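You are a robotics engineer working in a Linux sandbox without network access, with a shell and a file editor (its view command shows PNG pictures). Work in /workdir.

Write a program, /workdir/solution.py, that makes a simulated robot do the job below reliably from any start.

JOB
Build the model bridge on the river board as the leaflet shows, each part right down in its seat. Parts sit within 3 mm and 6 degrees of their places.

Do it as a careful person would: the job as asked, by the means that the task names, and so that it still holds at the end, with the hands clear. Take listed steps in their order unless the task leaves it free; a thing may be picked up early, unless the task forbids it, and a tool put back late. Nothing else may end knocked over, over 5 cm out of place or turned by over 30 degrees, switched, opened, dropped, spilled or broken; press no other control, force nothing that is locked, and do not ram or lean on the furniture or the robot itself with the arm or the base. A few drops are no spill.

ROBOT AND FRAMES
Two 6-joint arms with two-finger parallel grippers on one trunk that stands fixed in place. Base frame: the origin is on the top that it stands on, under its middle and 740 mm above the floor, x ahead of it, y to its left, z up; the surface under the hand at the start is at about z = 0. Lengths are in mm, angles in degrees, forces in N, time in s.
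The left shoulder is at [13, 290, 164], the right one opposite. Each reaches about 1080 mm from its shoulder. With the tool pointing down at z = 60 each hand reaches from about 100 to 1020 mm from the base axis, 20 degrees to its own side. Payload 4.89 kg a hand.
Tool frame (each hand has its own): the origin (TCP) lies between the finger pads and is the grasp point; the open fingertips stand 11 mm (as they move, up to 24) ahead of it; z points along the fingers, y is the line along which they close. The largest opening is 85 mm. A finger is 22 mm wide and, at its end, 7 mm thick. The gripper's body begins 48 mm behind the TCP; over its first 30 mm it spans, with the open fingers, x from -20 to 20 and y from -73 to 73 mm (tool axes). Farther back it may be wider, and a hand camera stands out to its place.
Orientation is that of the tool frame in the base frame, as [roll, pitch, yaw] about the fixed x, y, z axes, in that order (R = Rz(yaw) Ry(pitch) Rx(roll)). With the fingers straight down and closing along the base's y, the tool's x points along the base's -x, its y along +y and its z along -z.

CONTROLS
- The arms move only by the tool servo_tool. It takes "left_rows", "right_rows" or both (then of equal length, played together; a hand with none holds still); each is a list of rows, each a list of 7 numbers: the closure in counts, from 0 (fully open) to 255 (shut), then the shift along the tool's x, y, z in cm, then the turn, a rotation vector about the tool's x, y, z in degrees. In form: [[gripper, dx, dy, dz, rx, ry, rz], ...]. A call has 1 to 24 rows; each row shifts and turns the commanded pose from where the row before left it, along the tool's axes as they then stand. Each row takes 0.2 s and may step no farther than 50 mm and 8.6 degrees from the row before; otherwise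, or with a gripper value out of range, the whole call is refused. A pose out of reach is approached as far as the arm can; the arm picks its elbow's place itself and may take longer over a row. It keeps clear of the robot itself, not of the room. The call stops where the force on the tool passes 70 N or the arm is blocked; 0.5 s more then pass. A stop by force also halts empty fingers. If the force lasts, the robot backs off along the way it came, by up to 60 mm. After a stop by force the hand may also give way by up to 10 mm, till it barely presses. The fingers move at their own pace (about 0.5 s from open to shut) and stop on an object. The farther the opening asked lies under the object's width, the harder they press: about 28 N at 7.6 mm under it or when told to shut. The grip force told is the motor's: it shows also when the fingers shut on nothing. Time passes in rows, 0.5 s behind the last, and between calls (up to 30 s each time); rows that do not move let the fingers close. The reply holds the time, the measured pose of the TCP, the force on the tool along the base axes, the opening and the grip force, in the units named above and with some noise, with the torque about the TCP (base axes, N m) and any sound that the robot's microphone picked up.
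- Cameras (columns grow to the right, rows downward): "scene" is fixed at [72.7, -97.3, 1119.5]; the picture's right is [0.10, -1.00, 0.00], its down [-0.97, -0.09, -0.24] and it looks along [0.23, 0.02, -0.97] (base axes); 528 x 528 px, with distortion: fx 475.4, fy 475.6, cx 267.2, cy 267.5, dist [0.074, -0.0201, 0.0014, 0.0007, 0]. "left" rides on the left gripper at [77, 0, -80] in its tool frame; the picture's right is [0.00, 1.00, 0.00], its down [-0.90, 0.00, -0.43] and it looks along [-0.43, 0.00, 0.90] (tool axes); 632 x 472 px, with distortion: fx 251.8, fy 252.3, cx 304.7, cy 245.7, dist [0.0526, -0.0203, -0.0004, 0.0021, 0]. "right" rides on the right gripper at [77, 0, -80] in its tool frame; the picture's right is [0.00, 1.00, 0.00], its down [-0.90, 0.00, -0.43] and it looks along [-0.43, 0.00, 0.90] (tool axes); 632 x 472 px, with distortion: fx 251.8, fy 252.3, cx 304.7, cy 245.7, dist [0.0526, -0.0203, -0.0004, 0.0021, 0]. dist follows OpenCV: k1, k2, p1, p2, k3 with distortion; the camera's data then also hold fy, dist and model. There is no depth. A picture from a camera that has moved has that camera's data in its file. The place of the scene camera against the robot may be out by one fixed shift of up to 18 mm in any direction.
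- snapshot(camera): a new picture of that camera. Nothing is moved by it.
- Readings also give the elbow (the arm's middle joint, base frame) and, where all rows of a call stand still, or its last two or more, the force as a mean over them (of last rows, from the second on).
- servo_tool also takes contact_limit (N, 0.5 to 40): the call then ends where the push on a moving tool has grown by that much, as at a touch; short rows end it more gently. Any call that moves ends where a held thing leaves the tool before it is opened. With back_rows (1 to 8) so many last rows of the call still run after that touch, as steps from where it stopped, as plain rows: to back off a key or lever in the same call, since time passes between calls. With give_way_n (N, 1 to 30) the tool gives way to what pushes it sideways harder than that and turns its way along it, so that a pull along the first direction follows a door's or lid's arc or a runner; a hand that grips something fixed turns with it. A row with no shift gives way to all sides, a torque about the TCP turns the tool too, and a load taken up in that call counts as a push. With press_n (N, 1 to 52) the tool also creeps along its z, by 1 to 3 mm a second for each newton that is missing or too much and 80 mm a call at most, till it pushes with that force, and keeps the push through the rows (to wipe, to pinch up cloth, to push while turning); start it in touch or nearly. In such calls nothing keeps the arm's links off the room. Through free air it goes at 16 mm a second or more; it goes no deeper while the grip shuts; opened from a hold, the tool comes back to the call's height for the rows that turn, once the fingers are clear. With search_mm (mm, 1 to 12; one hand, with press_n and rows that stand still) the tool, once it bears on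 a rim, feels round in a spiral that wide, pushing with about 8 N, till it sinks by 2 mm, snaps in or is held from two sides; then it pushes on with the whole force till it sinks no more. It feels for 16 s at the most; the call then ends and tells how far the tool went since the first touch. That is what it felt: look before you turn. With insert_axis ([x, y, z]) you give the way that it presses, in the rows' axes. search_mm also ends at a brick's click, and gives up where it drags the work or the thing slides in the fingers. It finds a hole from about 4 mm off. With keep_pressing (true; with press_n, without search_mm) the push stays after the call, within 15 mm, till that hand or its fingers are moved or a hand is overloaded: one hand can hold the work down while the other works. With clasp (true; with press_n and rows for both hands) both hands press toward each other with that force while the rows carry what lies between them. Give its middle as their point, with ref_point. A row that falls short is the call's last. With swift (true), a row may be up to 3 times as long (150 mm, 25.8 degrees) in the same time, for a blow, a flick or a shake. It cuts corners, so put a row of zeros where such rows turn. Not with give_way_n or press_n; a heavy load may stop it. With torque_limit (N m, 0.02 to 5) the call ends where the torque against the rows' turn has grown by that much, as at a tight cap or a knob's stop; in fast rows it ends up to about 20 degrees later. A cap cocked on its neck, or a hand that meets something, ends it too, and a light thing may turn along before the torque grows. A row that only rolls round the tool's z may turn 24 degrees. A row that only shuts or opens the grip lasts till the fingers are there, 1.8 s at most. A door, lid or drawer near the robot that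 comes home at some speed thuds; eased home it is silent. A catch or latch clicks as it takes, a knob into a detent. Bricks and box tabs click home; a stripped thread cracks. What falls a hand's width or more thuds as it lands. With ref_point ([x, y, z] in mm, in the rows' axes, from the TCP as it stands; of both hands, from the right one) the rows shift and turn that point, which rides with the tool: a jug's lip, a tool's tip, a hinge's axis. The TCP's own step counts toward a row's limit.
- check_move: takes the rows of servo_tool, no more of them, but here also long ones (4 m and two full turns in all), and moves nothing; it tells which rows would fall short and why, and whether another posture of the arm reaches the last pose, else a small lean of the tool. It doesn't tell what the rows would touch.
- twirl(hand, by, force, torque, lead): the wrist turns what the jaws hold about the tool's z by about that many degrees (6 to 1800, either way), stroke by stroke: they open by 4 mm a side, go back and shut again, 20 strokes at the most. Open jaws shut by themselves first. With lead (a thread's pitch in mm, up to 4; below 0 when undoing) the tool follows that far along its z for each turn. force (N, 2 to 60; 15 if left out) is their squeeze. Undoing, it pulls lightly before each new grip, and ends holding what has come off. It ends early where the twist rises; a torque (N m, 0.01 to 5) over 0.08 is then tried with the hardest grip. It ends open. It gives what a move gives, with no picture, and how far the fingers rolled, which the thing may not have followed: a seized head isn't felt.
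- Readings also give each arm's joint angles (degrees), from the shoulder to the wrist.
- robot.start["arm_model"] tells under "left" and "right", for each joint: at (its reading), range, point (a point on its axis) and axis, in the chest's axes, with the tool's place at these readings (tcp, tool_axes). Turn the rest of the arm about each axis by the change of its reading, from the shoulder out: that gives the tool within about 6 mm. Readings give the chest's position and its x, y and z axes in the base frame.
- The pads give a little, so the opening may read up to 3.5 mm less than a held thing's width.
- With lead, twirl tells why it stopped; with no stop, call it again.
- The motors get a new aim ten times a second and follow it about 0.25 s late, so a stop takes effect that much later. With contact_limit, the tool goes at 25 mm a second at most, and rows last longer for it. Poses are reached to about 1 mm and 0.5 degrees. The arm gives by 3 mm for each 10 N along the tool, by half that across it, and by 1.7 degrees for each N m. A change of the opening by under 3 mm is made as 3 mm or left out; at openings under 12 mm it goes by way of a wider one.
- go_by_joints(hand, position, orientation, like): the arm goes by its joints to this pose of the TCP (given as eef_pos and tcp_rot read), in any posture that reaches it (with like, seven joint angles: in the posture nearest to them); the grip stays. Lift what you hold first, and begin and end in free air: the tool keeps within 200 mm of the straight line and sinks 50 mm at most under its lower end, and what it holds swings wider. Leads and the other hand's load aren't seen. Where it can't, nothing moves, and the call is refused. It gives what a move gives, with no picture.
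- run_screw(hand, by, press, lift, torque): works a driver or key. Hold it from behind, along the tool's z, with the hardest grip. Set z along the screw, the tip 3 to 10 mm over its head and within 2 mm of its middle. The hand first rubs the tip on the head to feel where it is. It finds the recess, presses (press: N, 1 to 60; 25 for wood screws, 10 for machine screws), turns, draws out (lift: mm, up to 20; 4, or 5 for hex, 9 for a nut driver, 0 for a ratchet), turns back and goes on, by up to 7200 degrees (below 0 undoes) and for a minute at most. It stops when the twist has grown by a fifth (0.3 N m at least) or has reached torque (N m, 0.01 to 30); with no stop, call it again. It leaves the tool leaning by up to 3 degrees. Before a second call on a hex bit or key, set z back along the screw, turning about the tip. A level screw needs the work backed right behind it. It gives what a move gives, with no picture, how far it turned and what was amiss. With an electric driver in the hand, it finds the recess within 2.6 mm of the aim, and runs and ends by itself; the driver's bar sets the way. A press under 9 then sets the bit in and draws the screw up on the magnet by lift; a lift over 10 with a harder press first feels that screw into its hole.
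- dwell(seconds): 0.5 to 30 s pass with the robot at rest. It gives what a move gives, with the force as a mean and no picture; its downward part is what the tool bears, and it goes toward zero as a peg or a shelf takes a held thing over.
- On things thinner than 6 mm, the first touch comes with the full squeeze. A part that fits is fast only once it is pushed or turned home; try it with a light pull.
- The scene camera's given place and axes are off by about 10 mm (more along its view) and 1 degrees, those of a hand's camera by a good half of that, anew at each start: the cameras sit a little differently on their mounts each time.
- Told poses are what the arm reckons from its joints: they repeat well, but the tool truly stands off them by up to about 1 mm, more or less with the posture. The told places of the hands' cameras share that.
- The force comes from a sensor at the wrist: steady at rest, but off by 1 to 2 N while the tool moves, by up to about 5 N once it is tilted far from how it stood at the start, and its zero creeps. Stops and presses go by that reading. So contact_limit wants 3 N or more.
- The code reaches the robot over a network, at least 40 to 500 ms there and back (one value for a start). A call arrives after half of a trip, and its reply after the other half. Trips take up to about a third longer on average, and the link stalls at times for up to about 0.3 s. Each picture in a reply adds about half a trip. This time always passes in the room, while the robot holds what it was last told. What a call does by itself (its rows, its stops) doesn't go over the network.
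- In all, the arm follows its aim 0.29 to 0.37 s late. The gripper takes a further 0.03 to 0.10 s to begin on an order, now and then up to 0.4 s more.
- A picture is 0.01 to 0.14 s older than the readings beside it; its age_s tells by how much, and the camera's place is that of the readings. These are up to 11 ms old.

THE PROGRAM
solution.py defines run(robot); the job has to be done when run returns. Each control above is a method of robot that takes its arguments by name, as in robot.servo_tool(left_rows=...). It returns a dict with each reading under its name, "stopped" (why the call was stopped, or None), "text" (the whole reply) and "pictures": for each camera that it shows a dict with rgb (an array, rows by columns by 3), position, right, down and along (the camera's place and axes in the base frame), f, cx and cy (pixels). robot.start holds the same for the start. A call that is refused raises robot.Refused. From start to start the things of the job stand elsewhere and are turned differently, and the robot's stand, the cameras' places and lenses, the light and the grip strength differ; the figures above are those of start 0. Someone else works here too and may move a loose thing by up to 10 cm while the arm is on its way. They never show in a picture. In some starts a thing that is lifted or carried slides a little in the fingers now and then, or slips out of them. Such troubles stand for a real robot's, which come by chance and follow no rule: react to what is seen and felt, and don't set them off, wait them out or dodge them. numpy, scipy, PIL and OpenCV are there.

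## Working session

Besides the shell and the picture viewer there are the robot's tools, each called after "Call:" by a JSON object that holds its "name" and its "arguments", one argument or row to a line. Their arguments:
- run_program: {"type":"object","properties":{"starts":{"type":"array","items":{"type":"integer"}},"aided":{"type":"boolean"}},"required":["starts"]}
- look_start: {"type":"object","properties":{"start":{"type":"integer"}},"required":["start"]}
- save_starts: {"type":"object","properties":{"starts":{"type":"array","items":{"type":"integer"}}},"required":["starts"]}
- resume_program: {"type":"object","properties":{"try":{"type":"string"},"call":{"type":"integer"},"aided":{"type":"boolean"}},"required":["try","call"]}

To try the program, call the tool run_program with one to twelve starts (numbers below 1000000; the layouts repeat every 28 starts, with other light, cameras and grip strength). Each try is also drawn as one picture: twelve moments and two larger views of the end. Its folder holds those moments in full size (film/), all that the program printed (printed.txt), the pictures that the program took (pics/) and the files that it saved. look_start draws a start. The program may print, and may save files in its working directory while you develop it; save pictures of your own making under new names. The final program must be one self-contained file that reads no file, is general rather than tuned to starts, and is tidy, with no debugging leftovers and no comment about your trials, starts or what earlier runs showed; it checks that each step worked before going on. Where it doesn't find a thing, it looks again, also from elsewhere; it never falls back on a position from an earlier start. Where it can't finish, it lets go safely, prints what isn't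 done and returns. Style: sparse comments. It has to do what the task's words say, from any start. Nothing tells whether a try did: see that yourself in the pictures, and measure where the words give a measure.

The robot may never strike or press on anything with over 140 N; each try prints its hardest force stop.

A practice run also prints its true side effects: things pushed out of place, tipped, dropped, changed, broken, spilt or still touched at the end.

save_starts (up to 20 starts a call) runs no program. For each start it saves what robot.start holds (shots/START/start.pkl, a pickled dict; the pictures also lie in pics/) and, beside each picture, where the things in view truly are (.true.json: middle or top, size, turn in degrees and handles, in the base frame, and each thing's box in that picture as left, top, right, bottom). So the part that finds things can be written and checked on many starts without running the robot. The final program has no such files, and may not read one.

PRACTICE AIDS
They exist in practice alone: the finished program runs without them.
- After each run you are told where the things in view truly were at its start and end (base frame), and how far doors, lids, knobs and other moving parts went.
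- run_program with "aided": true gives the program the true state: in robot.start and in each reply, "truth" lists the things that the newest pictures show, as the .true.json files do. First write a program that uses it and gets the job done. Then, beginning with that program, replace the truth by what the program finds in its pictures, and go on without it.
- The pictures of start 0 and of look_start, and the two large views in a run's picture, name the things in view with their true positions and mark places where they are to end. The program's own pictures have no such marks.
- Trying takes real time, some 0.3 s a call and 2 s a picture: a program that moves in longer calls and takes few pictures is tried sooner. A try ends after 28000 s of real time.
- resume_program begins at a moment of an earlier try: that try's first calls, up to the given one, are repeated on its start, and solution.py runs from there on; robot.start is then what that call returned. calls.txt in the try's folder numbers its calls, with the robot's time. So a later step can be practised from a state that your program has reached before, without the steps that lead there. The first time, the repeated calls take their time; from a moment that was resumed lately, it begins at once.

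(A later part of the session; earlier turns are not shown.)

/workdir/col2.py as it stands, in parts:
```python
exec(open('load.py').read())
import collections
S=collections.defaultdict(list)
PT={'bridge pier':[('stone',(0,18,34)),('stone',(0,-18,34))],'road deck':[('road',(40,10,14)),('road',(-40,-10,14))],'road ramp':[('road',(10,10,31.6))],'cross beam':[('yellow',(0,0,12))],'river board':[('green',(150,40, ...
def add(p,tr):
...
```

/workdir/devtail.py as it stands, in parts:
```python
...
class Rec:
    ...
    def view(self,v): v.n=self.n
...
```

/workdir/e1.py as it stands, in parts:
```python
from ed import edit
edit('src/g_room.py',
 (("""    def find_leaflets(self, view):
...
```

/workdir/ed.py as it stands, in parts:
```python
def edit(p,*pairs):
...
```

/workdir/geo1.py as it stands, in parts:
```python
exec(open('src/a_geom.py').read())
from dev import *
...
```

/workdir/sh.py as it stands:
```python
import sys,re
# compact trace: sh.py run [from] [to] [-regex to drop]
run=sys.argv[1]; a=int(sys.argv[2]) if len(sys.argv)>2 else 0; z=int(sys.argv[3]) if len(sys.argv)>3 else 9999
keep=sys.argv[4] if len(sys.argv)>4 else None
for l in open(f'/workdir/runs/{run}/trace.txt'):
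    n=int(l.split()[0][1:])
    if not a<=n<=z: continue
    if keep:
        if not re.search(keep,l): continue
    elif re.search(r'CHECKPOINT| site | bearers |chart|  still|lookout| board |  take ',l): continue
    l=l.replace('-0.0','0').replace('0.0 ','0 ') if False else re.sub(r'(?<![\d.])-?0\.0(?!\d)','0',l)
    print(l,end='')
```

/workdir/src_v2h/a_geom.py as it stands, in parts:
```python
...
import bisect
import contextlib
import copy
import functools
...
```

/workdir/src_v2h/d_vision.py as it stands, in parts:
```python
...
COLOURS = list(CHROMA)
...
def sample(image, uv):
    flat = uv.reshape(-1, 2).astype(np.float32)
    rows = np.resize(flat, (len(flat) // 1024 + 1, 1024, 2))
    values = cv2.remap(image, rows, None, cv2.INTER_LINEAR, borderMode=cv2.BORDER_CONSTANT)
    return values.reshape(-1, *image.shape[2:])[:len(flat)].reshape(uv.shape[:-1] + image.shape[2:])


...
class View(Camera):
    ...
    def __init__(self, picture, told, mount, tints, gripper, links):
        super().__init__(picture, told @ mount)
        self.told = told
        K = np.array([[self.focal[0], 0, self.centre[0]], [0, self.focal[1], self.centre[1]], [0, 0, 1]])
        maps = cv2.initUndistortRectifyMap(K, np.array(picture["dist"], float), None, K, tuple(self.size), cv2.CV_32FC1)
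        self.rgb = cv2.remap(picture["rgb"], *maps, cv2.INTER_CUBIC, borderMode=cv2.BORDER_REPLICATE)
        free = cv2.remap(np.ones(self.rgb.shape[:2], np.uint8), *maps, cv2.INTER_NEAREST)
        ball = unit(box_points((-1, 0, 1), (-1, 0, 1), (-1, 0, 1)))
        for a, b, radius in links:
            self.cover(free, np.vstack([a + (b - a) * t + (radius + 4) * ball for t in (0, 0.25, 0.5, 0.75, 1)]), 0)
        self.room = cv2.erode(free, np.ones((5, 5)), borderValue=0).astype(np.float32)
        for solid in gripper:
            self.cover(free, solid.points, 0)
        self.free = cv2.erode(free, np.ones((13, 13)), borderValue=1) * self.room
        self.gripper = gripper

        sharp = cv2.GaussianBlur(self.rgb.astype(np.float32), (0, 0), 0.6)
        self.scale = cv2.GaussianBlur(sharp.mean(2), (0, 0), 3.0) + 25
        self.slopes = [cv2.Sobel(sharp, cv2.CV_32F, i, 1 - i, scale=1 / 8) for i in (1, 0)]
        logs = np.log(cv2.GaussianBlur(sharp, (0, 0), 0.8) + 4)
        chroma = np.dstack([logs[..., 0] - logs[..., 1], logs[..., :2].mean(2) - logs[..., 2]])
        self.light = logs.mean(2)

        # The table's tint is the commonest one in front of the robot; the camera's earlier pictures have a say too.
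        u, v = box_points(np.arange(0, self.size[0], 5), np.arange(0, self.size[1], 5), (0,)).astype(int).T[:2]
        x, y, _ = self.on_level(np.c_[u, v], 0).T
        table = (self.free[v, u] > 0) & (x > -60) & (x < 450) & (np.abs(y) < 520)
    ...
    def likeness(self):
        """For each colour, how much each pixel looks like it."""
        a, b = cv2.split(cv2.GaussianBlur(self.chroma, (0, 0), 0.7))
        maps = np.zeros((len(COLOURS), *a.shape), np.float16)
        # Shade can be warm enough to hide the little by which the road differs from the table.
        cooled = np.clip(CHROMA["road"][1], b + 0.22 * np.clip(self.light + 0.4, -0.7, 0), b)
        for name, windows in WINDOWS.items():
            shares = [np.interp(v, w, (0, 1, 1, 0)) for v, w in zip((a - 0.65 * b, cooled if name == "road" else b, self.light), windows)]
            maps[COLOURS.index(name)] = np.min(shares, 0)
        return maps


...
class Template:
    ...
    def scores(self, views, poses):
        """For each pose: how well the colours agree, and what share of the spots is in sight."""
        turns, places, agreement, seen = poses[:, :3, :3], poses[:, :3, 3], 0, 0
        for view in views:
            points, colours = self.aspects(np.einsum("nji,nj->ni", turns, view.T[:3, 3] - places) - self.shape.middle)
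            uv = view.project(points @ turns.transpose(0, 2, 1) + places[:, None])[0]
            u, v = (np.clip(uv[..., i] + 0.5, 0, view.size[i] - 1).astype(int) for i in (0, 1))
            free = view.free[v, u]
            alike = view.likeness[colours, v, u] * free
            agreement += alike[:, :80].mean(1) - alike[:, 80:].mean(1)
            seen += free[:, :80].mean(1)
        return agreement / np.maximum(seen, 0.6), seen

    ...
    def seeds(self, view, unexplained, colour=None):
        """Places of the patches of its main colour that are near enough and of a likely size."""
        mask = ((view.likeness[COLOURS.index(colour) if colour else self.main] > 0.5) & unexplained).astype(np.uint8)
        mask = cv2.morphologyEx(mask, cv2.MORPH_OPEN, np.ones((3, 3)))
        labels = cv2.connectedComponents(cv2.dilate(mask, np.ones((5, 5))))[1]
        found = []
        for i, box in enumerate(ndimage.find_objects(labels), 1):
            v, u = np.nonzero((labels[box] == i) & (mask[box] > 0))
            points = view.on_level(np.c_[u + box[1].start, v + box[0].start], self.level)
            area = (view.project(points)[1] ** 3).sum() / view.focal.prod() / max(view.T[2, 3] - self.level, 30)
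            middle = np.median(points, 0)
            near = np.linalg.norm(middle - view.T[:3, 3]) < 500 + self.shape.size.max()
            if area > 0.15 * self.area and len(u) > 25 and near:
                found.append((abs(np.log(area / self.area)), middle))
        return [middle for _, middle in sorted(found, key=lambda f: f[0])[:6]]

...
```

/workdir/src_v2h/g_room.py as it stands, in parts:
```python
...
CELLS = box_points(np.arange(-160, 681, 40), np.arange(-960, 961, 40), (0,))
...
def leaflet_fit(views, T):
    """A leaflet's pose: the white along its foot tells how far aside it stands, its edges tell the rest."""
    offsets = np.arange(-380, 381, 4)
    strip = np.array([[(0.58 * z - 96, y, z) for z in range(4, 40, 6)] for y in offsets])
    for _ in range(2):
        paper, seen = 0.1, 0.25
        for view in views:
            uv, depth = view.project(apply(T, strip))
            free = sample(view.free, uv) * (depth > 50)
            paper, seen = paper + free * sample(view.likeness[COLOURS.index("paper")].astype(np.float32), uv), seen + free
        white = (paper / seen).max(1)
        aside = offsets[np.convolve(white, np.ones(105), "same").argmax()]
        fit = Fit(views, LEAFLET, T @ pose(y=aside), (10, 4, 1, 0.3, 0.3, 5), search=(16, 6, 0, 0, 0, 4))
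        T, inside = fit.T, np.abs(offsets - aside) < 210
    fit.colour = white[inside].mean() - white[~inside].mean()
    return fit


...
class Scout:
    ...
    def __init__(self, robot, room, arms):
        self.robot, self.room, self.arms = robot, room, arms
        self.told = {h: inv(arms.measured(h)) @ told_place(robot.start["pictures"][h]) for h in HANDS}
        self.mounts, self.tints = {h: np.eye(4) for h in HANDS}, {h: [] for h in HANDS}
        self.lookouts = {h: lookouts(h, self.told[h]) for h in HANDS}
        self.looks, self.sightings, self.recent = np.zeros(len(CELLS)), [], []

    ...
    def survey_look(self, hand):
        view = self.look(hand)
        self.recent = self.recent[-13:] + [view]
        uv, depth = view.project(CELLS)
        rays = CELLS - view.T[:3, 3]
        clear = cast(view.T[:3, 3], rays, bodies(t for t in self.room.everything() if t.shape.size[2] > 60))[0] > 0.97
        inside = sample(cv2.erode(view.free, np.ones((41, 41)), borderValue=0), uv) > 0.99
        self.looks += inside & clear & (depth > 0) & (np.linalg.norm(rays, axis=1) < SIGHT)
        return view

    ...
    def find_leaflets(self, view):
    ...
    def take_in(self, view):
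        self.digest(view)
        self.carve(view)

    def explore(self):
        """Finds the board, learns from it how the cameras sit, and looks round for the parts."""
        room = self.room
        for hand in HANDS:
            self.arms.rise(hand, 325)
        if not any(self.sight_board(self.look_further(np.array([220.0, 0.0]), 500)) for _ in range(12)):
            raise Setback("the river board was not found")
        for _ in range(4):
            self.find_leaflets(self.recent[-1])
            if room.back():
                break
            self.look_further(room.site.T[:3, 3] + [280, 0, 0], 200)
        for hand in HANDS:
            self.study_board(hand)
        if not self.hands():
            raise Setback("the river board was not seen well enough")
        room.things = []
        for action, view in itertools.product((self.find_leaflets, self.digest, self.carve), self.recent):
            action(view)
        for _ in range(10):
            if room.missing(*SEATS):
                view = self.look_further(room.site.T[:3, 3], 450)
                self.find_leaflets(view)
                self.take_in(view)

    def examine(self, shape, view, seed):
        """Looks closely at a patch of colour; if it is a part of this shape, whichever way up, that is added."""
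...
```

```bash
cd /workdir; awk 'NR%12==1' /tmp/mem.log | head -20; sort -k4 -n /tmp/mem.log | tail -2; export OMP_NUM_THREADS=1 OPENBLAS_NUM_THREADS=1; python sh.py 041_start101 255 394 | grep -v "rise\|CHECK" | cut -c1-150 | head -48
```

```text
13:46:19 388 3596 25 14 3 
13:46:55 358 3625 25 14 3 
13:47:31 632 3352 192 189 25 
13:48:08 1027 2957 393 376 25 
13:48:44 1066 2918 403 379 25 
13:49:20 1048 2935 403 377 25 
13:49:57 1120 2864 441 403 25 
13:50:33 1103 2880 455 403 25 
13:51:09 1092 2892 454 366 25 
13:51:46 1150 2834 478 391 25 
13:52:22 1131 2852 478 387 25 
13:52:58 1076 2908 441 364 25 
13:53:34 1143 2841 478 410 25 
13:54:10 1217 2767 478 466 25 
13:54:46 1183 2801 470 466 25 
13:55:23 1195 2789 478 466 25 
13:55:59 1193 2791 478 466 25 
13:56:35 1197 2787 478 466 25 
13:57:11 1171 2812 466 445 25 
13:57:47 1172 2812 466 441 25 
13:57:38 1210 2774 478 466 25 
13:57:41 1213 2771 478 466 25 
#259 took False 44.00 [-0.8 0.7 0.7 -0.1 0 0.1] [-0.1 0 1.3]
#263  held 192 0.55 32.23 [0.2 0.1 0 -0.5 0 -0.3] 0.57 35.43 [0.7 0.2 -0.6 -0.2 -0.8 -0.1]
#266  held 192 0.55 32.93 [-0.1 0.1 0.2 0.1 0 0] 0.56 34.79 [0.5 0 -0.4 0.1 -0.9 0.1]
#268  down [2.5 -2.8 7.6 -5.9 -3.8 -0.3] [0.3 0.1 0.3] False
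#269  slide [-0.5 1.1 7.1 -6.1 -4.4 -0.3] [6.3 -3.6 2.2] False
#270  right [-0.6 0.6 0.3 -0.3 0.1 -0.1] [0.2 1.5 0.9] False
#272  press [-0.5 0.4 -0.8 -0.4 0.3 0] [-1.6 0.1 7.9] False
#275 SEATED ramp 192 0.73 [0.5 0.1 1.1 0.3 -1.5 0.3] 0.75 [0.1 6.8 0.2 13.8 -0.2 5.2] 483.50
#275 move ramp left 10.37 [226.8 -408.1 33.2] 80.77 0.31 54 to [260.4 -124.2 14.1] True
#280 confirm ramp 0.62 0.89 1.00 192 [0.3 2.9 0 -0.1 0.1 -0.7]
#285 took False 44.00 [0 1.1 0.3 0.1 -0.1 -0.1] [-0.2 0.4 1.4]
#289  held 192 0.42 16.07 [-0.1 0.2 -0.9 -0.4 0 0] 0.60 39.69 [1.7 -0.4 -3.0 -1.5 -5.2 -0.3]
#293  felt [-0.8 -0.7 -0.3 0.2 0.3 -0.1] [0 1.7 13.8]
#296  held 192 0.65 46.40 [-0.2 -0.6 -0.2 -1.0 0 -0.6] 0.66 46.71 [-0.2 -0.6 -0.2 -1.0 0 -0.7]
#298  down [2.0 -1.7 6.5 -6.1 -3.9 -0.4] [0.2 -0.2 -0.1] True
#299  slide [-0.4 0.6 6.0 -6.3 -4.7 0.3] [7.4 -4.8 2.8] False
#300  right [-0.4 0.1 4.2 -0.3 -0.3 -0.1] [-0.9 -0.6 4.4] False
#301  press [-0.7 0.3 3.8 -0.4 -0.5 -0.5] [2.3 -2.0 7.2] False
#305  felt [0.1 0.3 -0.8 0.4 0.3 0.4] [-1.1 3.4 13.6]
#308  held 192 0.66 47.29 [0.1 -0.5 -0.4 -1.0 0 -0.2] 0.66 47.29 [0.1 -0.5 -0.4 -1.0 0 -0.2]
#310  down [1.9 -1.5 6.4 -6.3 -3.8 -0.2] [1.1 0.2 1.9] False
#311  slide [0 0.4 5.3 -6.6 -4.3 -0.4] [6.9 -5.6 3.0] False
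#312  right [-0.2 0 3.7 -0.3 -0.4 -0.4] [-1.0 -2.8 4.4] False
#313  press [-0.2 0 3.6 -0.3 -0.4 -0.4] [2.2 -2.7 8.0] False
#317  felt [-0.3 0.5 -0.7 0.3 0.6 0.4] [-1.2 3.8 13.2]
#320  held 192 0.69 51.17 [0 -0.2 -0.6 -0.8 0 -0.5] 0.69 51.23 [0 -0.2 -0.6 -0.8 0 -0.5]
#322  down [2.0 -1.7 6.8 -6.1 -4.0 -0.1] [0.8 0.1 -0.2] True
#323  slide [-0.4 0.9 5.8 -6.4 -4.8 -0.2] [5.8 -5.3 1.4] False
#324  right [-1.9 1.0 4.4 0.1 -0.1 -0.2] [-4.6 1.9 4.6] False
#325  press [-1.9 1.0 4.3 0.3 0 -0.3] [-3.8 3.0 8.4] False
#329  felt [2.3 -0.9 -1.5 -0.2 -0.1 0.6] [-1.4 4.2 14.3]
#332  held 192 0.66 47.29 [0.1 -0.4 -0.7 -0.7 0 -0.2] 0.66 47.30 [0.1 -0.4 -0.7 -0.7 0 -0.2]
#334  down [2.0 -2.4 7.5 -6.3 -4.3 -0.3] [0.6 -0.4 -0.3] True
#335  slide [-3.0 1.9 6.5 -6.3 -3.8 -0.1] [0.3 -1.4 1.5] False
#336  right [-0.8 0.3 4.7 0.1 -0.6 0] [-1.1 1.2 6.1] False
#337  press [-0.8 0.3 4.6 0.1 -0.6 0] [0.4 0.1 7.0] False
#341  felt [-0.3 -0.4 -1.2 0 0.2 -0.1] [-0.9 3.3 13.5]
#344  held 192 0.65 46.21 [0.1 -0.4 -0.7 -0.6 0 0] 0.65 46.21 [0.1 -0.4 -0.7 -0.6 0 0]
#344 SETBACK the ramp has slid too far up between the pads 601.50 None
#350 laid ramp [122.9 -159.1 -1.8 -0.6 -8.1 87.9] -8.58
#356 SEATED ramp 78 0.78 [1.7 0.3 -0.8 0.3 -1.9 0] 0.75 [6.3 0.4 5.0 0.7 -5.5 -0.2] 625.40
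#359 SEATED ramp 197 0.68 [0.8 0.5 0.4 0.8 -0.8 0.2] 0.72 [6.0 -0.6 8.9 2.2 -1.8 0.2] 629.70
#359 move ramp right 1.10 [121.0 -147.0 33.4] 88.08 0.00 64 to [254.8 -126.6 14.6] True
#365 confirm ramp 0.60 0.87 1.00 210 [1.5 0.1 -1.4 0.1 0 2.5]
#370 took False 44.00 [0 0.1 -0.8 0 0 -0.3] [0.4 -0.2 0.2]
#374  held 210 0.60 41.88 [-0.1 0.3 0.5 -0.1 0 0.2] 0.66 51.31 [-0.1 0.3 1.2 -0.1 -1.1 0.2]
#377  held 210 0.59 41.64 [-0.1 0 0.2 -0.1 0 0] 0.66 51.79 [0.1 0.1 0.7 0.1 -1.1 0.1]
#379  down [1.7 -2.3 6.7 -6.0 -3.8 -0.1] [-0.3 0.9 -1.1] False
```

```bash
cd /workdir && export OMP_NUM_THREADS=1 OPENBLAS_NUM_THREADS=1 && grep -n "likeness\|\.recent\|\.rgb\|\.slopes\|\.scale" src/*.py | cut -c1-190 && python - <<'E'
from ed import edit
edit('src/d_vision.py',
('        self.rgb = cv2.remap(picture["rgb"], *maps, cv2.INTER_CUBIC, borderMode=cv2.BORDER_REPLICATE)\n        free = cv2.remap(np.ones(self.rgb.shape[:2], np.uint8), *maps, cv2.INTER_NEAREST)\n',
 '        rgb = cv2.remap(picture["rgb"], *maps, cv2.INTER_CUBIC, borderMode=cv2.BORDER_REPLICATE)\n        self.rgb = rgb  # dev\n        free = cv2.remap(np.ones(rgb.shape[:2], np.uint8), *maps, cv2.INTER_NEAREST)\n'),
("cv2.GaussianBlur(self.rgb.astype(np.float32), (0, 0), 0.6)","cv2.GaussianBlur(rgb.astype(np.float32), (0, 0), 0.6)"),
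("        self.scale = cv2.GaussianBlur(sharp.mean(2), (0, 0), 3.0) + 25\n","        self.scale = 128 * (cv2.GaussianBlur(sharp.mean(2), (0, 0), 3.0) + 25)\n"),
("[cv2.Sobel(sharp, cv2.CV_32F, i, 1 - i, scale=1 / 8) for i in (1, 0)]","[cv2.Sobel(sharp, cv2.CV_32F, i, 1 - i, scale=128 / 8).round().astype(np.int16) for i in (1, 0)]"),
('"""For each colour, how much each pixel looks like it."""','"""For each colour, how much each pixel looks like it, from 0 to 250."""'),
("maps = np.zeros((len(COLOURS), *a.shape), np.float16)","maps = np.zeros((len(COLOURS), *a.shape), np.uint8)"),
("maps[COLOURS.index(name)] = np.min(shares, 0)","maps[COLOURS.index(name)] = 250 * np.min(shares, 0) + 0.5"),
("alike = view.likeness[colours, v, u] * free\n","alike = view.likeness[colours, v, u] * free / 250\n"),
("else self.main] > 0.5) & unexplained)","else self.main] > 125) & unexplained)"))
edit('src/g_room.py',
('sample(view.likeness[COLOURS.index("paper")].astype(np.float32), uv), seen + free','sample(view.likeness[COLOURS.index("paper")], uv) / 250, seen + free'),
("self.looks, self.sightings, self.recent = np.zeros(len(CELLS)), [], []","self.looks, self.sightings, self.recent = np.zeros(len(CELLS)), [], collections.deque(maxlen=14)"),
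("        self.recent = self.recent[-13:] + [view]\n","        self.recent.append(view)\n"),
("                self.find_leaflets(view)\n                self.take_in(view)\n","                self.find_leaflets(view)\n                self.take_in(view)\n        self.recent = collections.deque(maxlen=0)\n"))
edit('src/a_geom.py',("import contextlib\n","import collections\nimport contextlib\n"))
E
sed -n 33,60p devtail.py; python t_mem.py 041_start109 160
```

```text
src/d_vision.py:89:        self.rgb = cv2.remap(picture["rgb"], *maps, cv2.INTER_CUBIC, borderMode=cv2.BORDER_REPLICATE)
src/d_vision.py:90:        free = cv2.remap(np.ones(self.rgb.shape[:2], np.uint8), *maps, cv2.INTER_NEAREST)
src/d_vision.py:100:        sharp = cv2.GaussianBlur(self.rgb.astype(np.float32), (0, 0), 0.6)
src/d_vision.py:101:        self.scale = cv2.GaussianBlur(sharp.mean(2), (0, 0), 3.0) + 25
src/d_vision.py:102:        self.slopes = [cv2.Sobel(sharp, cv2.CV_32F, i, 1 - i, scale=1 / 8) for i in (1, 0)]
src/d_vision.py:130:    def likeness(self):
src/d_vision.py:170:        (gx, gy), (nx, ny) = (sample(g, across) for g in view.slopes), normal.T[:, :, None, None]
src/d_vision.py:186:        strength = (np.maximum(slope - 0.7 * np.abs(sideways), 0) / (sample(view.scale, across) + 1e-3))[:, 2:-2] ** 2
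src/d_vision.py:297:            alike = view.likeness[colours, v, u] * free
src/d_vision.py:312:        mask = ((view.likeness[COLOURS.index(colour) if colour else self.main] > 0.5) & unexplained).astype(np.uint8)
src/g_room.py:105:            paper, seen = paper + free * sample(view.likeness[COLOURS.index("paper")].astype(np.float32), uv), seen + free
src/g_room.py:197:        self.looks, self.sightings, self.recent = np.zeros(len(CELLS)), [], []
src/g_room.py:217:        self.recent = self.recent[-13:] + [view]
src/g_room.py:276:        for v in self.recent:
src/g_room.py:302:                views = [v for v in self.recent if sample(v.free, v.project(seed[None])[0])[0] > 0.5][-5:] or [view]
src/g_room.py:304:                fit = strongest(leaflet_fit(self.recent, T) for T in guesses) if guesses else None
src/g_room.py:378:            self.find_leaflets(self.recent[-1])
src/g_room.py:387:        for action, view in itertools.product((self.find_leaflets, self.digest, self.carve), self.recent):
def _known(robot):
    k={n:v for n,v in globals().items() if isinstance(v,(Shape,type)) and getattr(v,'__module__','')==Shape.__module__ or isinstance(v,Shape)}
    for i,(sh,seats) in enumerate(SEATS.items()):
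        for j,T in enumerate(seats): k[f'seat{i}_{j}']=T
        for j,g in enumerate(grips(sh)): k[f'grip{i}_{j}']=g
    k['robot']=robot
    return k
def checkpoint(self,b):
    ids={id(v):n for n,v in _known(b.arms.robot).items()}
    class P(pickle.Pickler):
        def persistent_id(s,o): return None if isinstance(o,str) else ids.get(id(o)) or ('view' if isinstance(o,View) else None)
    with open(f'ck_{self.n}.pkl','wb') as f: P(f).dump(b)
    trace('CHECKPOINT')
def resume(self,robot):
    k=_known(robot)
    class U(pickle.Unpickler):
        def persistent_load(s,n): return k.get(n)
    b=U(open(RESUME,'rb')).load(); b.scout.recent=[]; b.arms.link_room=14.0; b.__dict__.setdefault("shaken",False); b.arms.refused=[]; b.planner.failures=[f for f in b.planner.failures if len(f)==2]
    for t in b.room.things: t.views=[]
    if not hasattr(b.room.clutter,'tinted'): b.room.clutter.tinted=np.zeros(b.room.clutter.voxels.shape[:2],bool)
    return b
Rec.checkpoint=checkpoint; Rec.resume=resume
start [28, 13, 15]
loaded [93, 44, 49]
1 [103, 51, 52] 0s dev 0.0000
20 [200, 129, 56] 1s dev 0.0008
40 [297, 201, 57] 7s dev 0.0008
60 [297, 201, 57] 9s dev 0.0027
80 [297, 201, 57] 11s dev 0.0151
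the deck slipped out of the left hand
100 [297, 201, 57] 12s dev 0.0151
120 [297, 203, 57] 19s dev 0.0151
140 [297, 203, 57] 21s dev 0.0151
160 [297, 203, 57] 23s dev 0.0151
```

```bash
cd /workdir && export OMP_NUM_THREADS=1 OPENBLAS_NUM_THREADS=1 && python - <<'E'
from ed import edit
edit('src/g_room.py',("        self.recent = collections.deque(maxlen=0)\n","        # Views are bulky, and later ones need not be kept.\n        self.recent = collections.deque(maxlen=0)\n"))
E
python mk.py; cp -r src src_v2i
```

```text
2395 lines
```

Call:
{"name": "run_program", "arguments": {
  "starts": [112,113,114,115,116,117,118,119,120,121,122,123]
}}

```text
start 112: the program ran to its end; ended at 455 s after 277 calls; force stops 0; side effects: none; picture: runs/042_start112/film.png
truly, at the start (base frame, mm): river board middle [198.0, 80.0, 10.0], turned 75.0 degrees; bridge pier middle [454.0, 220.0, 23.0], turned -143.0 degrees; road ramp middle [203.0, -286.0, 24.0], turned 10.0 degrees; bridge pier middle [461.0, 316.0, 23.0], turned -171.0 degrees; road ramp middle [365.0, -448.0, 24.0], turned 16.0 degrees; road deck middle [290.0, 424.0, 7.0], turned -31.0 degrees; bridge truss middle [410.0, -4.0, 48.0], turned -113.0 degrees; bridge truss middle [451.0, -21.0, 48.0], turned -113.0 degrees; cross beam middle [446.0, 116.0, 10.0], turned -127.0 degrees; cross beam middle [450.0, -378.0, 10.0], turned -112.0 degrees; cross beam middle [488.0, -232.0, 10.0], turned -99.0 degrees; leaflet middle [615.0, 5.0, 133.0], turned -89.0 degrees; truss holder middle [430.0, -13.0, 13.0], turned -113.0 degrees
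truly, at the end (base frame, mm): river board middle [199.0, 80.0, 10.0], turned 74.0 degrees; bridge pier middle [175.0, -5.0, 37.0], turned -106.0 degrees; road ramp middle [241.0, 234.0, 38.0], turned -106.0 degrees; bridge pier middle [222.0, 165.0, 37.0], turned -106.0 degrees; road ramp middle [156.0, -74.0, 38.0], turned 74.0 degrees; road deck middle [198.0, 80.0, 55.0], turned -105.0 degrees; bridge truss middle [219.0, 74.0, 89.0], turned -105.0 degrees; bridge truss middle [177.0, 86.0, 89.0], turned -105.0 degrees; cross beam middle [210.0, 120.0, 122.0], turned -105.0 degrees; cross beam middle [187.0, 40.0, 122.0], turned -105.0 degrees; cross beam middle [199.0, 80.0, 122.0], turned -105.0 degrees; truss holder middle [430.0, -13.0, 13.0], turned -113.0 degrees; leaflet middle [615.0, 5.0, 133.0], turned -89.0 degrees
The bridge is built.

start 113: the program ran to its end; ended at 692 s after 364 calls; force stops 0; side effects: none; picture: runs/042_start113/film.png
truly, at the start (base frame, mm): river board middle [192.0, 110.0, 10.0], turned -91.0 degrees; bridge pier middle [301.0, 169.0, 23.0], turned -13.0 degrees; road ramp middle [353.0, -344.0, 24.0], turned 146.0 degrees; bridge pier middle [77.0, 217.0, 23.0], turned 141.0 degrees; road ramp middle [176.0, -337.0, 24.0], turned -48.0 degrees; road deck middle [316.0, 452.0, 7.0], turned 3.0 degrees; bridge truss middle [294.0, -36.0, 48.0], turned -80.0 degrees; bridge truss middle [337.0, -29.0, 48.0], turned -80.0 degrees; cross beam middle [272.0, -248.0, 10.0], turned 88.0 degrees; cross beam middle [79.0, -79.0, 10.0], turned -118.0 degrees; cross beam middle [457.0, -226.0, 10.0], turned 173.0 degrees; leaflet middle [502.0, 117.0, 133.0], turned -87.0 degrees; truss holder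 middle [315.0, -33.0, 13.0], turned -80.0 degrees
truly, at the end (base frame, mm): river board middle [191.0, 109.0, 10.0], turned -91.0 degrees; bridge pier middle [193.0, 197.0, 37.0], turned -91.0 degrees; road ramp middle [187.0, -50.0, 38.0], turned 89.0 degrees; bridge pier middle [189.0, 21.0, 37.0], turned 89.0 degrees; road ramp middle [195.0, 268.0, 38.0], turned -91.0 degrees; road deck middle [191.0, 109.0, 55.0], turned -91.0 degrees; bridge truss middle [169.0, 109.0, 89.0], turned -91.0 degrees; bridge truss middle [213.0, 109.0, 89.0], turned -91.0 degrees; cross beam middle [190.0, 67.0, 122.0], turned 89.0 degrees; cross beam middle [193.0, 151.0, 122.0], turned -91.0 degrees; cross beam middle [192.0, 109.0, 122.0], turned 89.0 degrees; truss holder middle [315.0, -33.0, 13.0], turned -80.0 degrees; leaflet middle [502.0, 117.0, 133.0], turned -87.0 degrees
the ramp slipped out of the right hand
the ramp slipped out of the right hand
the right hand was stopped: stopped in row 1 (right hand): the held thing left the tool; the commanded pose is now the measured one
The bridge is built.

start 114: the program ran to its end; ended at 478 s after 295 calls; force stops 0; side effects: none; picture: runs/042_start114/film.png
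truly, at the start (base frame, mm): river board middle [199.0, 34.0, 10.0], turned 80.0 degrees; bridge pier middle [314.0, 323.0, 23.0], turned -107.0 degrees; road ramp middle [282.0, -327.0, 24.0], turned 92.0 degrees; bridge pier middle [409.0, 339.0, 23.0], turned 141.0 degrees; road ramp middle [121.0, -297.0, 24.0], turned 140.0 degrees; road deck middle [387.0, 471.0, 7.0], turned -20.0 degrees; bridge truss middle [348.0, 44.0, 48.0], turned -97.0 degrees; bridge truss middle [392.0, 39.0, 48.0], turned -97.0 degrees; cross beam middle [395.0, -198.0, 10.0], turned -140.0 degrees; cross beam middle [355.0, -92.0, 10.0], turned -59.0 degrees; cross beam middle [461.0, -264.0, 10.0], turned 53.0 degrees; antler piece middle [265.0, 599.0, 56.0], turned -90.0 degrees; moose muzzle middle [265.0, 637.0, 38.0], turned -90.0 degrees; fir sapling middle [265.0, 675.0, 44.0], turned -90.0 degrees; slotted holder middle [265.0, 675.0, 13.0], turned -90.0 degrees; moose scarf middle [265.0, 713.0, 43.0], turned -90.0 degrees
truly, at the end (base frame, mm): river board middle [201.0, 35.0, 10.0], turned 80.0 degrees; bridge pier middle [217.0, 121.0, 37.0], turned -100.0 degrees; road ramp middle [172.0, -122.0, 38.0], turned 80.0 degrees; bridge pier middle [185.0, -52.0, 37.0], turned 80.0 degrees; road ramp middle [229.0, 192.0, 38.0], turned -100.0 degrees; road deck middle [202.0, 34.0, 55.0], turned -100.0 degrees; bridge truss middle [180.0, 38.0, 89.0], turned -100.0 degrees; bridge truss middle [223.0, 31.0, 89.0], turned -100.0 degrees; cross beam middle [194.0, -7.0, 122.0], turned -99.0 degrees; cross beam middle [209.0, 76.0, 122.0], turned -100.0 degrees; cross beam middle [202.0, 34.0, 122.0], turned 81.0 degrees; truss holder middle [370.0, 42.0, 13.0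], turned -96.0 degrees; leaflet middle [556.0, 60.0, 133.0], turned -87.0 degrees
The bridge is built.

start 115: the program ran to its end; ended at 431 s after 275 calls; force stops 0; side effects: none; picture: runs/042_start115/film.png
truly, at the start (base frame, mm): river board middle [189.0, 3.0, 10.0], turned -85.0 degrees; bridge pier middle [86.0, 264.0, 23.0], turned -86.0 degrees; road ramp middle [411.0, -296.0, 24.0], turned 17.0 degrees; bridge pier middle [240.0, 352.0, 23.0], turned -123.0 degrees; road ramp middle [327.0, -454.0, 24.0], turned -171.0 degrees; road deck middle [461.0, 329.0, 7.0], turned 13.0 degrees; bridge truss middle [307.0, 47.0, 48.0], turned -85.0 degrees; bridge truss middle [351.0, 50.0, 48.0], turned -85.0 degrees; cross beam middle [328.0, -234.0, 10.0], turned 92.0 degrees; cross beam middle [373.0, -112.0, 10.0], turned -24.0 degrees; cross beam middle [316.0, -184.0, 10.0], turned -107.0 degrees; leaflet middle [561.0, 18.0, 133.0], turned -89.0 degrees; truss holder middle [329.0, 49.0, 13.0], turned -85.0 degrees
truly, at the end (base frame, mm): river board middle [189.0, 2.0, 10.0], turned -85.0 degrees; bridge pier middle [196.0, -85.0, 37.0], turned -85.0 degrees; road ramp middle [203.0, -157.0, 38.0], turned 95.0 degrees; bridge pier middle [181.0, 91.0, 37.0], turned -85.0 degrees; road ramp middle [175.0, 162.0, 38.0], turned -85.0 degrees; road deck middle [189.0, 3.0, 55.0], turned 95.0 degrees; bridge truss middle [211.0, 5.0, 89.0], turned -85.0 degrees; bridge truss middle [167.0, 2.0, 89.0], turned -85.0 degrees; cross beam middle [192.0, -38.0, 122.0], turned 95.0 degrees; cross beam middle [185.0, 46.0, 122.0], turned -85.0 degrees; cross beam middle [189.0, 4.0, 122.0], turned -85.0 degrees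; truss holder middle [330.0, 49.0, 13.0], turned -86.0 degrees; leaflet middle [561.0, 18.0, 133.0], turned -89.0 degrees
The bridge is built.

start 116: the program ran to its end; ended at 606 s after 309 calls; force stops 0; side effects: none; picture: runs/042_start116/film.png
truly, at the start (base frame, mm): river board middle [198.0, -32.0, 10.0], turned -87.0 degrees; bridge pier middle [374.0, 240.0, 23.0], turned 160.0 degrees; road ramp middle [446.0, -395.0, 24.0], turned 125.0 degrees; bridge pier middle [449.0, 330.0, 23.0], turned -65.0 degrees; road ramp middle [322.0, -337.0, 24.0], turned 176.0 degrees; road deck middle [229.0, 450.0, 7.0], turned -10.0 degrees; bridge truss middle [381.0, 17.0, 48.0], turned -69.0 degrees; bridge truss middle [422.0, 33.0, 48.0], turned -69.0 degrees; cross beam middle [343.0, 145.0, 10.0], turned -153.0 degrees; cross beam middle [418.0, -116.0, 10.0], turned 176.0 degrees; leaflet middle [596.0, 41.0, 133.0], turned -91.0 degrees; truss holder middle [401.0, 25.0, 13.0], turned -69.0 degrees
truly, at the end (base frame, mm): river board middle [198.0, -31.0, 10.0], turned -88.0 degrees; bridge pier middle [194.0, 57.0, 37.0], turned 92.0 degrees; road ramp middle [205.0, -191.0, 38.0], turned 92.0 degrees; bridge pier middle [201.0, -119.0, 37.0], turned -88.0 degrees; road ramp middle [191.0, 128.0, 38.0], turned -88.0 degrees; road deck middle [198.0, -31.0, 55.0], turned -88.0 degrees; bridge truss middle [220.0, -30.0, 89.0], turned -88.0 degrees; bridge truss middle [176.0, -32.0, 89.0], turned -88.0 degrees; cross beam middle [196.0, 11.0, 122.0], turned -88.0 degrees; cross beam middle [200.0, -72.0, 122.0], turned -87.0 degrees; cross beam middle [197.0, -31.0, 122.0], turned 92.0 degrees; truss holder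 middle [401.0, 25.0, 13.0], turned -69.0 degrees; antler piece middle [315.0, 549.0, 56.0], turned -90.0 degrees; moose muzzle middle [315.0, 587.0, 38.0], turned -90.0 degrees; fir sapling middle [315.0, 625.0, 44.0], turned -90.0 degrees; moose scarf middle [315.0, 663.0, 43.0], turned -90.0 degrees
the deck slipped out of the left hand
The bridge is built.

start 117: the program ran to its end; ended at 545 s after 288 calls; force stops 0; side effects: none; picture: runs/042_start117/film.png
truly, at the start (base frame, mm): river board middle [140.0, 68.0, 10.0], turned -91.0 degrees; bridge pier middle [307.0, 236.0, 23.0], turned 21.0 degrees; road ramp middle [221.0, -219.0, 24.0], turned -8.0 degrees; bridge pier middle [-82.0, 80.0, 23.0], turned -135.0 degrees; road ramp middle [350.0, -345.0, 24.0], turned -122.0 degrees; road deck middle [218.0, 410.0, 7.0], turned -43.0 degrees; bridge truss middle [264.0, 65.0, 48.0], turned -110.0 degrees; bridge truss middle [306.0, 50.0, 48.0], turned -110.0 degrees; cross beam middle [244.0, 239.0, 10.0], turned 49.0 degrees; cross beam middle [75.0, -283.0, 10.0], turned 21.0 degrees; cross beam middle [376.0, -234.0, 10.0], turned -92.0 degrees; leaflet middle [457.0, 51.0, 133.0], turned -90.0 degrees; truss holder middle [285.0, 57.0, 13.0], turned -110.0 degrees
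truly, at the end (base frame, mm): river board middle [140.0, 68.0, 10.0], turned -91.0 degrees; bridge pier middle [141.0, 156.0, 37.0], turned 89.0 degrees; road ramp middle [138.0, -91.0, 38.0], turned 89.0 degrees; bridge pier middle [139.0, -20.0, 37.0], turned 89.0 degrees; road ramp middle [142.0, 228.0, 38.0], turned -90.0 degrees; road deck middle [140.0, 67.0, 55.0], turned 89.0 degrees; bridge truss middle [162.0, 67.0, 89.0], turned -91.0 degrees; bridge truss middle [118.0, 67.0, 89.0], turned -91.0 degrees; cross beam middle [140.0, 109.0, 122.0], turned 89.0 degrees; cross beam middle [139.0, 67.0, 122.0], turned 89.0 degrees; cross beam middle [139.0, 25.0, 122.0], turned -91.0 degrees; truss holder middle [285.0, 57.0, 13.0], turned -110.0 degrees; leaflet middle [457.0, 51.0, 133.0], turned -90.0 degrees
The bridge is built.

start 118: the program ran to its end; ended at 486 s after 314 calls; force stops 0; side effects: none; picture: runs/042_start118/film.png
truly, at the start (base frame, mm): river board middle [240.0, 14.0, 10.0], turned -84.0 degrees; bridge pier middle [455.0, 230.0, 23.0], turned 22.0 degrees; road ramp middle [390.0, -265.0, 24.0], turned -33.0 degrees; bridge pier middle [384.0, 195.0, 23.0], turned -38.0 degrees; road ramp middle [256.0, -320.0, 24.0], turned -7.0 degrees; road deck middle [232.0, 404.0, 7.0], turned 148.0 degrees; bridge truss middle [409.0, -64.0, 48.0], turned -75.0 degrees; bridge truss middle [451.0, -52.0, 48.0], turned -75.0 degrees; cross beam middle [506.0, -329.0, 10.0], turned 50.0 degrees; cross beam middle [396.0, -170.0, 10.0], turned 87.0 degrees; cross beam middle [535.0, -239.0, 10.0], turned 123.0 degrees; truss holder middle [430.0, -58.0, 13.0], turned -75.0 degrees; leaflet middle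 [613.0, 79.0, 133.0], turned -91.0 degrees
truly, at the end (base frame, mm): river board middle [240.0, 15.0, 10.0], turned -85.0 degrees; bridge pier middle [248.0, -72.0, 37.0], turned 95.0 degrees; road ramp middle [226.0, 174.0, 38.0], turned -84.0 degrees; bridge pier middle [232.0, 103.0, 37.0], turned -85.0 degrees; road ramp middle [254.0, -144.0, 38.0], turned 95.0 degrees; road deck middle [241.0, 15.0, 55.0], turned 95.0 degrees; bridge truss middle [219.0, 14.0, 89.0], turned -85.0 degrees; bridge truss middle [263.0, 18.0, 89.0], turned -85.0 degrees; cross beam middle [244.0, -26.0, 122.0], turned 95.0 degrees; cross beam middle [240.0, 16.0, 122.0], turned 95.0 degrees; cross beam middle [237.0, 58.0, 122.0], turned 95.0 degrees; truss holder middle [430.0, -58.0, 13.0], turned -75.0 degrees; leaflet middle [613.0, 79.0, 133.0], turned -91.0 degrees
the deck slipped out of the right hand
The bridge is built.

start 119: the program ran to its end; ended at 474 s after 285 calls; force stops 0; side effects: none; picture: runs/042_start119/film.png
truly, at the start (base frame, mm): river board middle [259.0, -13.0, 10.0], turned 88.0 degrees; bridge pier middle [149.0, 277.0, 23.0], turned 1.0 degrees; road ramp middle [498.0, -285.0, 24.0], turned -109.0 degrees; bridge pier middle [285.0, 257.0, 23.0], turned -112.0 degrees; road ramp middle [202.0, -368.0, 24.0], turned -103.0 degrees; road deck middle [242.0, 430.0, 7.0], turned -11.0 degrees; bridge truss middle [377.0, 78.0, 48.0], turned -88.0 degrees; bridge truss middle [421.0, 79.0, 48.0], turned -88.0 degrees; cross beam middle [430.0, -209.0, 10.0], turned 15.0 degrees; cross beam middle [415.0, -351.0, 10.0], turned 14.0 degrees; cross beam middle [410.0, -76.0, 10.0], turned -160.0 degrees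; leaflet middle [604.0, 20.0, 133.0], turned -90.0 degrees; truss holder middle [399.0, 79.0, 13.0], turned -88.0 degrees
truly, at the end (base frame, mm): river board middle [259.0, -12.0, 10.0], turned 88.0 degrees; bridge pier middle [257.0, -100.0, 37.0], turned 88.0 degrees; road ramp middle [264.0, 148.0, 38.0], turned -92.0 degrees; bridge pier middle [262.0, 76.0, 37.0], turned -92.0 degrees; road ramp middle [255.0, -172.0, 38.0], turned 88.0 degrees; road deck middle [260.0, -13.0, 55.0], turned -92.0 degrees; bridge truss middle [238.0, -12.0, 89.0], turned -92.0 degrees; bridge truss middle [282.0, -14.0, 89.0], turned -92.0 degrees; cross beam middle [259.0, -13.0, 122.0], turned 89.0 degrees; cross beam middle [258.0, -55.0, 122.0], turned 88.0 degrees; cross beam middle [261.0, 29.0, 122.0], turned -91.0 degrees; truss holder middle [399.0, 79.0, 13.0], turned -88.0 degrees; antler piece middle [315.0, 549.0, 56.0], turned -90.0 degrees; moose muzzle middle [315.0, 587.0, 38.0], turned -90.0 degrees; fir sapling middle [315.0, 625.0, 44.0], turned -90.0 degrees; leaflet middle [604.0, 20.0, 133.0], turned -90.0 degrees
The bridge is built.

start 120: the program ran to its end; ended at 496 s after 324 calls; force stops 0; side effects: none; picture: runs/042_start120/film.png
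truly, at the start (base frame, mm): river board middle [270.0, 62.0, 10.0], turned -93.0 degrees; bridge pier middle [437.0, 184.0, 23.0], turned 163.0 degrees; road ramp middle [359.0, -237.0, 24.0], turned -161.0 degrees; bridge pier middle [51.0, 183.0, 23.0], turned 147.0 degrees; road ramp middle [199.0, -280.0, 24.0], turned -3.0 degrees; road deck middle [372.0, 359.0, 7.0], turned 1.0 degrees; bridge truss middle [392.0, 28.0, 48.0], turned -94.0 degrees; bridge truss middle [436.0, 24.0, 48.0], turned -94.0 degrees; cross beam middle [496.0, -344.0, 10.0], turned -142.0 degrees; cross beam middle [434.0, -114.0, 10.0], turned -104.0 degrees; cross beam middle [500.0, -249.0, 10.0], turned 103.0 degrees; leaflet middle [594.0, 38.0, 133.0], turned -93.0 degrees; truss holder middle [414.0, 26.0, 13.0], turned -94.0 degrees
truly, at the end (base frame, mm): river board middle [271.0, 63.0, 10.0], turned -93.0 degrees; bridge pier middle [276.0, 151.0, 37.0], turned 87.0 degrees; road ramp middle [262.0, -97.0, 38.0], turned 87.0 degrees; bridge pier middle [266.0, -25.0, 37.0], turned 87.0 degrees; road ramp middle [280.0, 222.0, 38.0], turned -93.0 degrees; road deck middle [271.0, 62.0, 55.0], turned 87.0 degrees; bridge truss middle [249.0, 63.0, 89.0], turned -93.0 degrees; bridge truss middle [293.0, 61.0, 89.0], turned -93.0 degrees; cross beam middle [269.0, 20.0, 122.0], turned -93.0 degrees; cross beam middle [274.0, 104.0, 122.0], turned -93.0 degrees; cross beam middle [271.0, 62.0, 122.0], turned 87.0 degrees; truss holder middle [413.0, 26.0, 13.0], turned -94.0 degrees; leaflet middle [594.0, 38.0, 133.0], turned -93.0 degrees
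the deck slipped out of the left hand
The bridge is built.

start 121: the program ran to its end; ended at 643 s after 347 calls; force stops 0; side effects: none; picture: runs/042_start121/film.png
truly, at the start (base frame, mm): river board middle [297.0, 23.0, 10.0], turned -91.0 degrees; road ramp middle [117.0, 36.0, 24.0], turned 56.0 degrees; bridge pier middle [415.0, 185.0, 23.0], turned -151.0 degrees; road ramp middle [526.0, -331.0, 24.0], turned 5.0 degrees; road deck middle [325.0, 457.0, 7.0], turned -3.0 degrees; bridge truss middle [399.0, -12.0, 48.0], turned -84.0 degrees; bridge truss middle [443.0, -7.0, 48.0], turned -84.0 degrees; cross beam middle [245.0, -307.0, 10.0], turned 89.0 degrees; cross beam middle [430.0, -246.0, 10.0], turned -93.0 degrees; cross beam middle [321.0, -262.0, 10.0], turned 120.0 degrees; leaflet middle [598.0, -37.0, 133.0], turned -92.0 degrees; truss holder middle [421.0, -9.0, 13.0], turned -84.0 degrees
truly, at the end (base frame, mm): river board middle [297.0, 23.0, 10.0], turned -92.0 degrees; bridge pier middle [300.0, 111.0, 37.0], turned -92.0 degrees; road ramp middle [301.0, 183.0, 38.0], turned -92.0 degrees; bridge pier middle [295.0, -65.0, 37.0], turned -92.0 degrees; road ramp middle [293.0, -136.0, 38.0], turned 89.0 degrees; road deck middle [298.0, 23.0, 55.0], turned 89.0 degrees; bridge truss middle [276.0, 23.0, 89.0], turned -91.0 degrees; bridge truss middle [320.0, 22.0, 89.0], turned -91.0 degrees; cross beam middle [299.0, 64.0, 122.0], turned 89.0 degrees; cross beam middle [298.0, 22.0, 122.0], turned -91.0 degrees; cross beam middle [297.0, -20.0, 122.0], turned 89.0 degrees; truss holder middle [421.0, -10.0, 13.0], turned -84.0 degrees; leaflet middle [598.0, -37.0, 133.0], turned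 -92.0 degrees
the pier slipped out of the left hand
the deck slipped out of the left hand
The bridge is built.

start 122: the program ran to its end; ended at 494 s after 313 calls; force stops 0; side effects: none; picture: runs/042_start122/film.png
truly, at the start (base frame, mm): river board middle [183.0, -11.0, 10.0], turned -91.0 degrees; bridge pier middle [318.0, 187.0, 23.0], turned 100.0 degrees; road ramp middle [339.0, -204.0, 24.0], turned 168.0 degrees; bridge pier middle [302.0, 121.0, 23.0], turned -73.0 degrees; road ramp middle [352.0, -431.0, 24.0], turned 101.0 degrees; road deck middle [333.0, 344.0, 7.0], turned -110.0 degrees; bridge truss middle [290.0, -55.0, 48.0], turned -97.0 degrees; bridge truss middle [334.0, -60.0, 48.0], turned -97.0 degrees; cross beam middle [317.0, -284.0, 10.0], turned 13.0 degrees; cross beam middle [458.0, -313.0, 10.0], turned -23.0 degrees; leaflet middle [555.0, -44.0, 133.0], turned -88.0 degrees; truss holder middle [312.0, -58.0, 13.0], turned -97.0 degrees
truly, at the end (base frame, mm): river board middle [182.0, -10.0, 10.0], turned -91.0 degrees; bridge pier middle [184.0, 78.0, 37.0], turned 89.0 degrees; road ramp middle [185.0, 150.0, 38.0], turned -91.0 degrees; bridge pier middle [181.0, -98.0, 37.0], turned -91.0 degrees; road ramp middle [180.0, -169.0, 38.0], turned 89.0 degrees; road deck middle [182.0, -10.0, 55.0], turned -91.0 degrees; bridge truss middle [160.0, -10.0, 89.0], turned -91.0 degrees; bridge truss middle [204.0, -11.0, 89.0], turned -91.0 degrees; cross beam middle [183.0, 31.0, 122.0], turned 89.0 degrees; cross beam middle [182.0, -53.0, 122.0], turned 89.0 degrees; cross beam middle [182.0, -11.0, 122.0], turned -91.0 degrees; truss holder middle [312.0, -58.0, 13.0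], turned -97.0 degrees; leaflet middle [555.0, -44.0, 133.0], turned -88.0 degrees
a deck does not seem to be in its seat
The bridge is built.

start 123: the program ran to its end; ended at 661 s after 405 calls; force stops 0; side effects: none; picture: runs/042_start123/film.png
truly, at the start (base frame, mm): river board middle [200.0, -15.0, 10.0], turned -89.0 degrees; bridge pier middle [361.0, 167.0, 23.0], turned 22.0 degrees; road ramp middle [189.0, -310.0, 24.0], turned -170.0 degrees; bridge pier middle [226.0, 282.0, 23.0], turned -50.0 degrees; road ramp middle [289.0, -453.0, 24.0], turned 159.0 degrees; road deck middle [274.0, 365.0, 7.0], turned 3.0 degrees; bridge truss middle [303.0, -24.0, 48.0], turned -83.0 degrees; bridge truss middle [347.0, -19.0, 48.0], turned -83.0 degrees; cross beam middle [504.0, -241.0, 10.0], turned 89.0 degrees; cross beam middle [372.0, -362.0, 10.0], turned 160.0 degrees; cross beam middle [361.0, -147.0, 10.0], turned 52.0 degrees; leaflet middle [557.0, 30.0, 133.0], turned -91.0 degrees; truss holder middle [325.0, -21.0, 13.0], turned -83.0 degrees
truly, at the end (base frame, mm): river board middle [200.0, -16.0, 10.0], turned -90.0 degrees; bridge pier middle [200.0, 72.0, 37.0], turned 90.0 degrees; road ramp middle [201.0, -176.0, 38.0], turned 90.0 degrees; bridge pier middle [201.0, -104.0, 37.0], turned -90.0 degrees; road ramp middle [200.0, 144.0, 38.0], turned -90.0 degrees; road deck middle [200.0, -17.0, 55.0], turned 90.0 degrees; bridge truss middle [178.0, -16.0, 89.0], turned -90.0 degrees; bridge truss middle [222.0, -16.0, 89.0], turned -90.0 degrees; cross beam middle [200.0, 26.0, 122.0], turned 90.0 degrees; cross beam middle [201.0, -58.0, 122.0], turned 90.0 degrees; cross beam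 middle [201.0, -16.0, 122.0], turned 90.0 degrees; truss holder middle [325.0, -21.0, 13.0], turned -83.0 degrees; antler piece middle [265.0, 499.0, 56.0], turned -90.0 degrees; moose muzzle middle [265.0, 537.0, 38.0], turned -90.0 degrees; fir sapling middle [265.0, 575.0, 44.0], turned -90.0 degrees; moose scarf middle [265.0, 613.0, 43.0], turned -90.0 degrees
the ramp would not go into its seat
The bridge is built.
```

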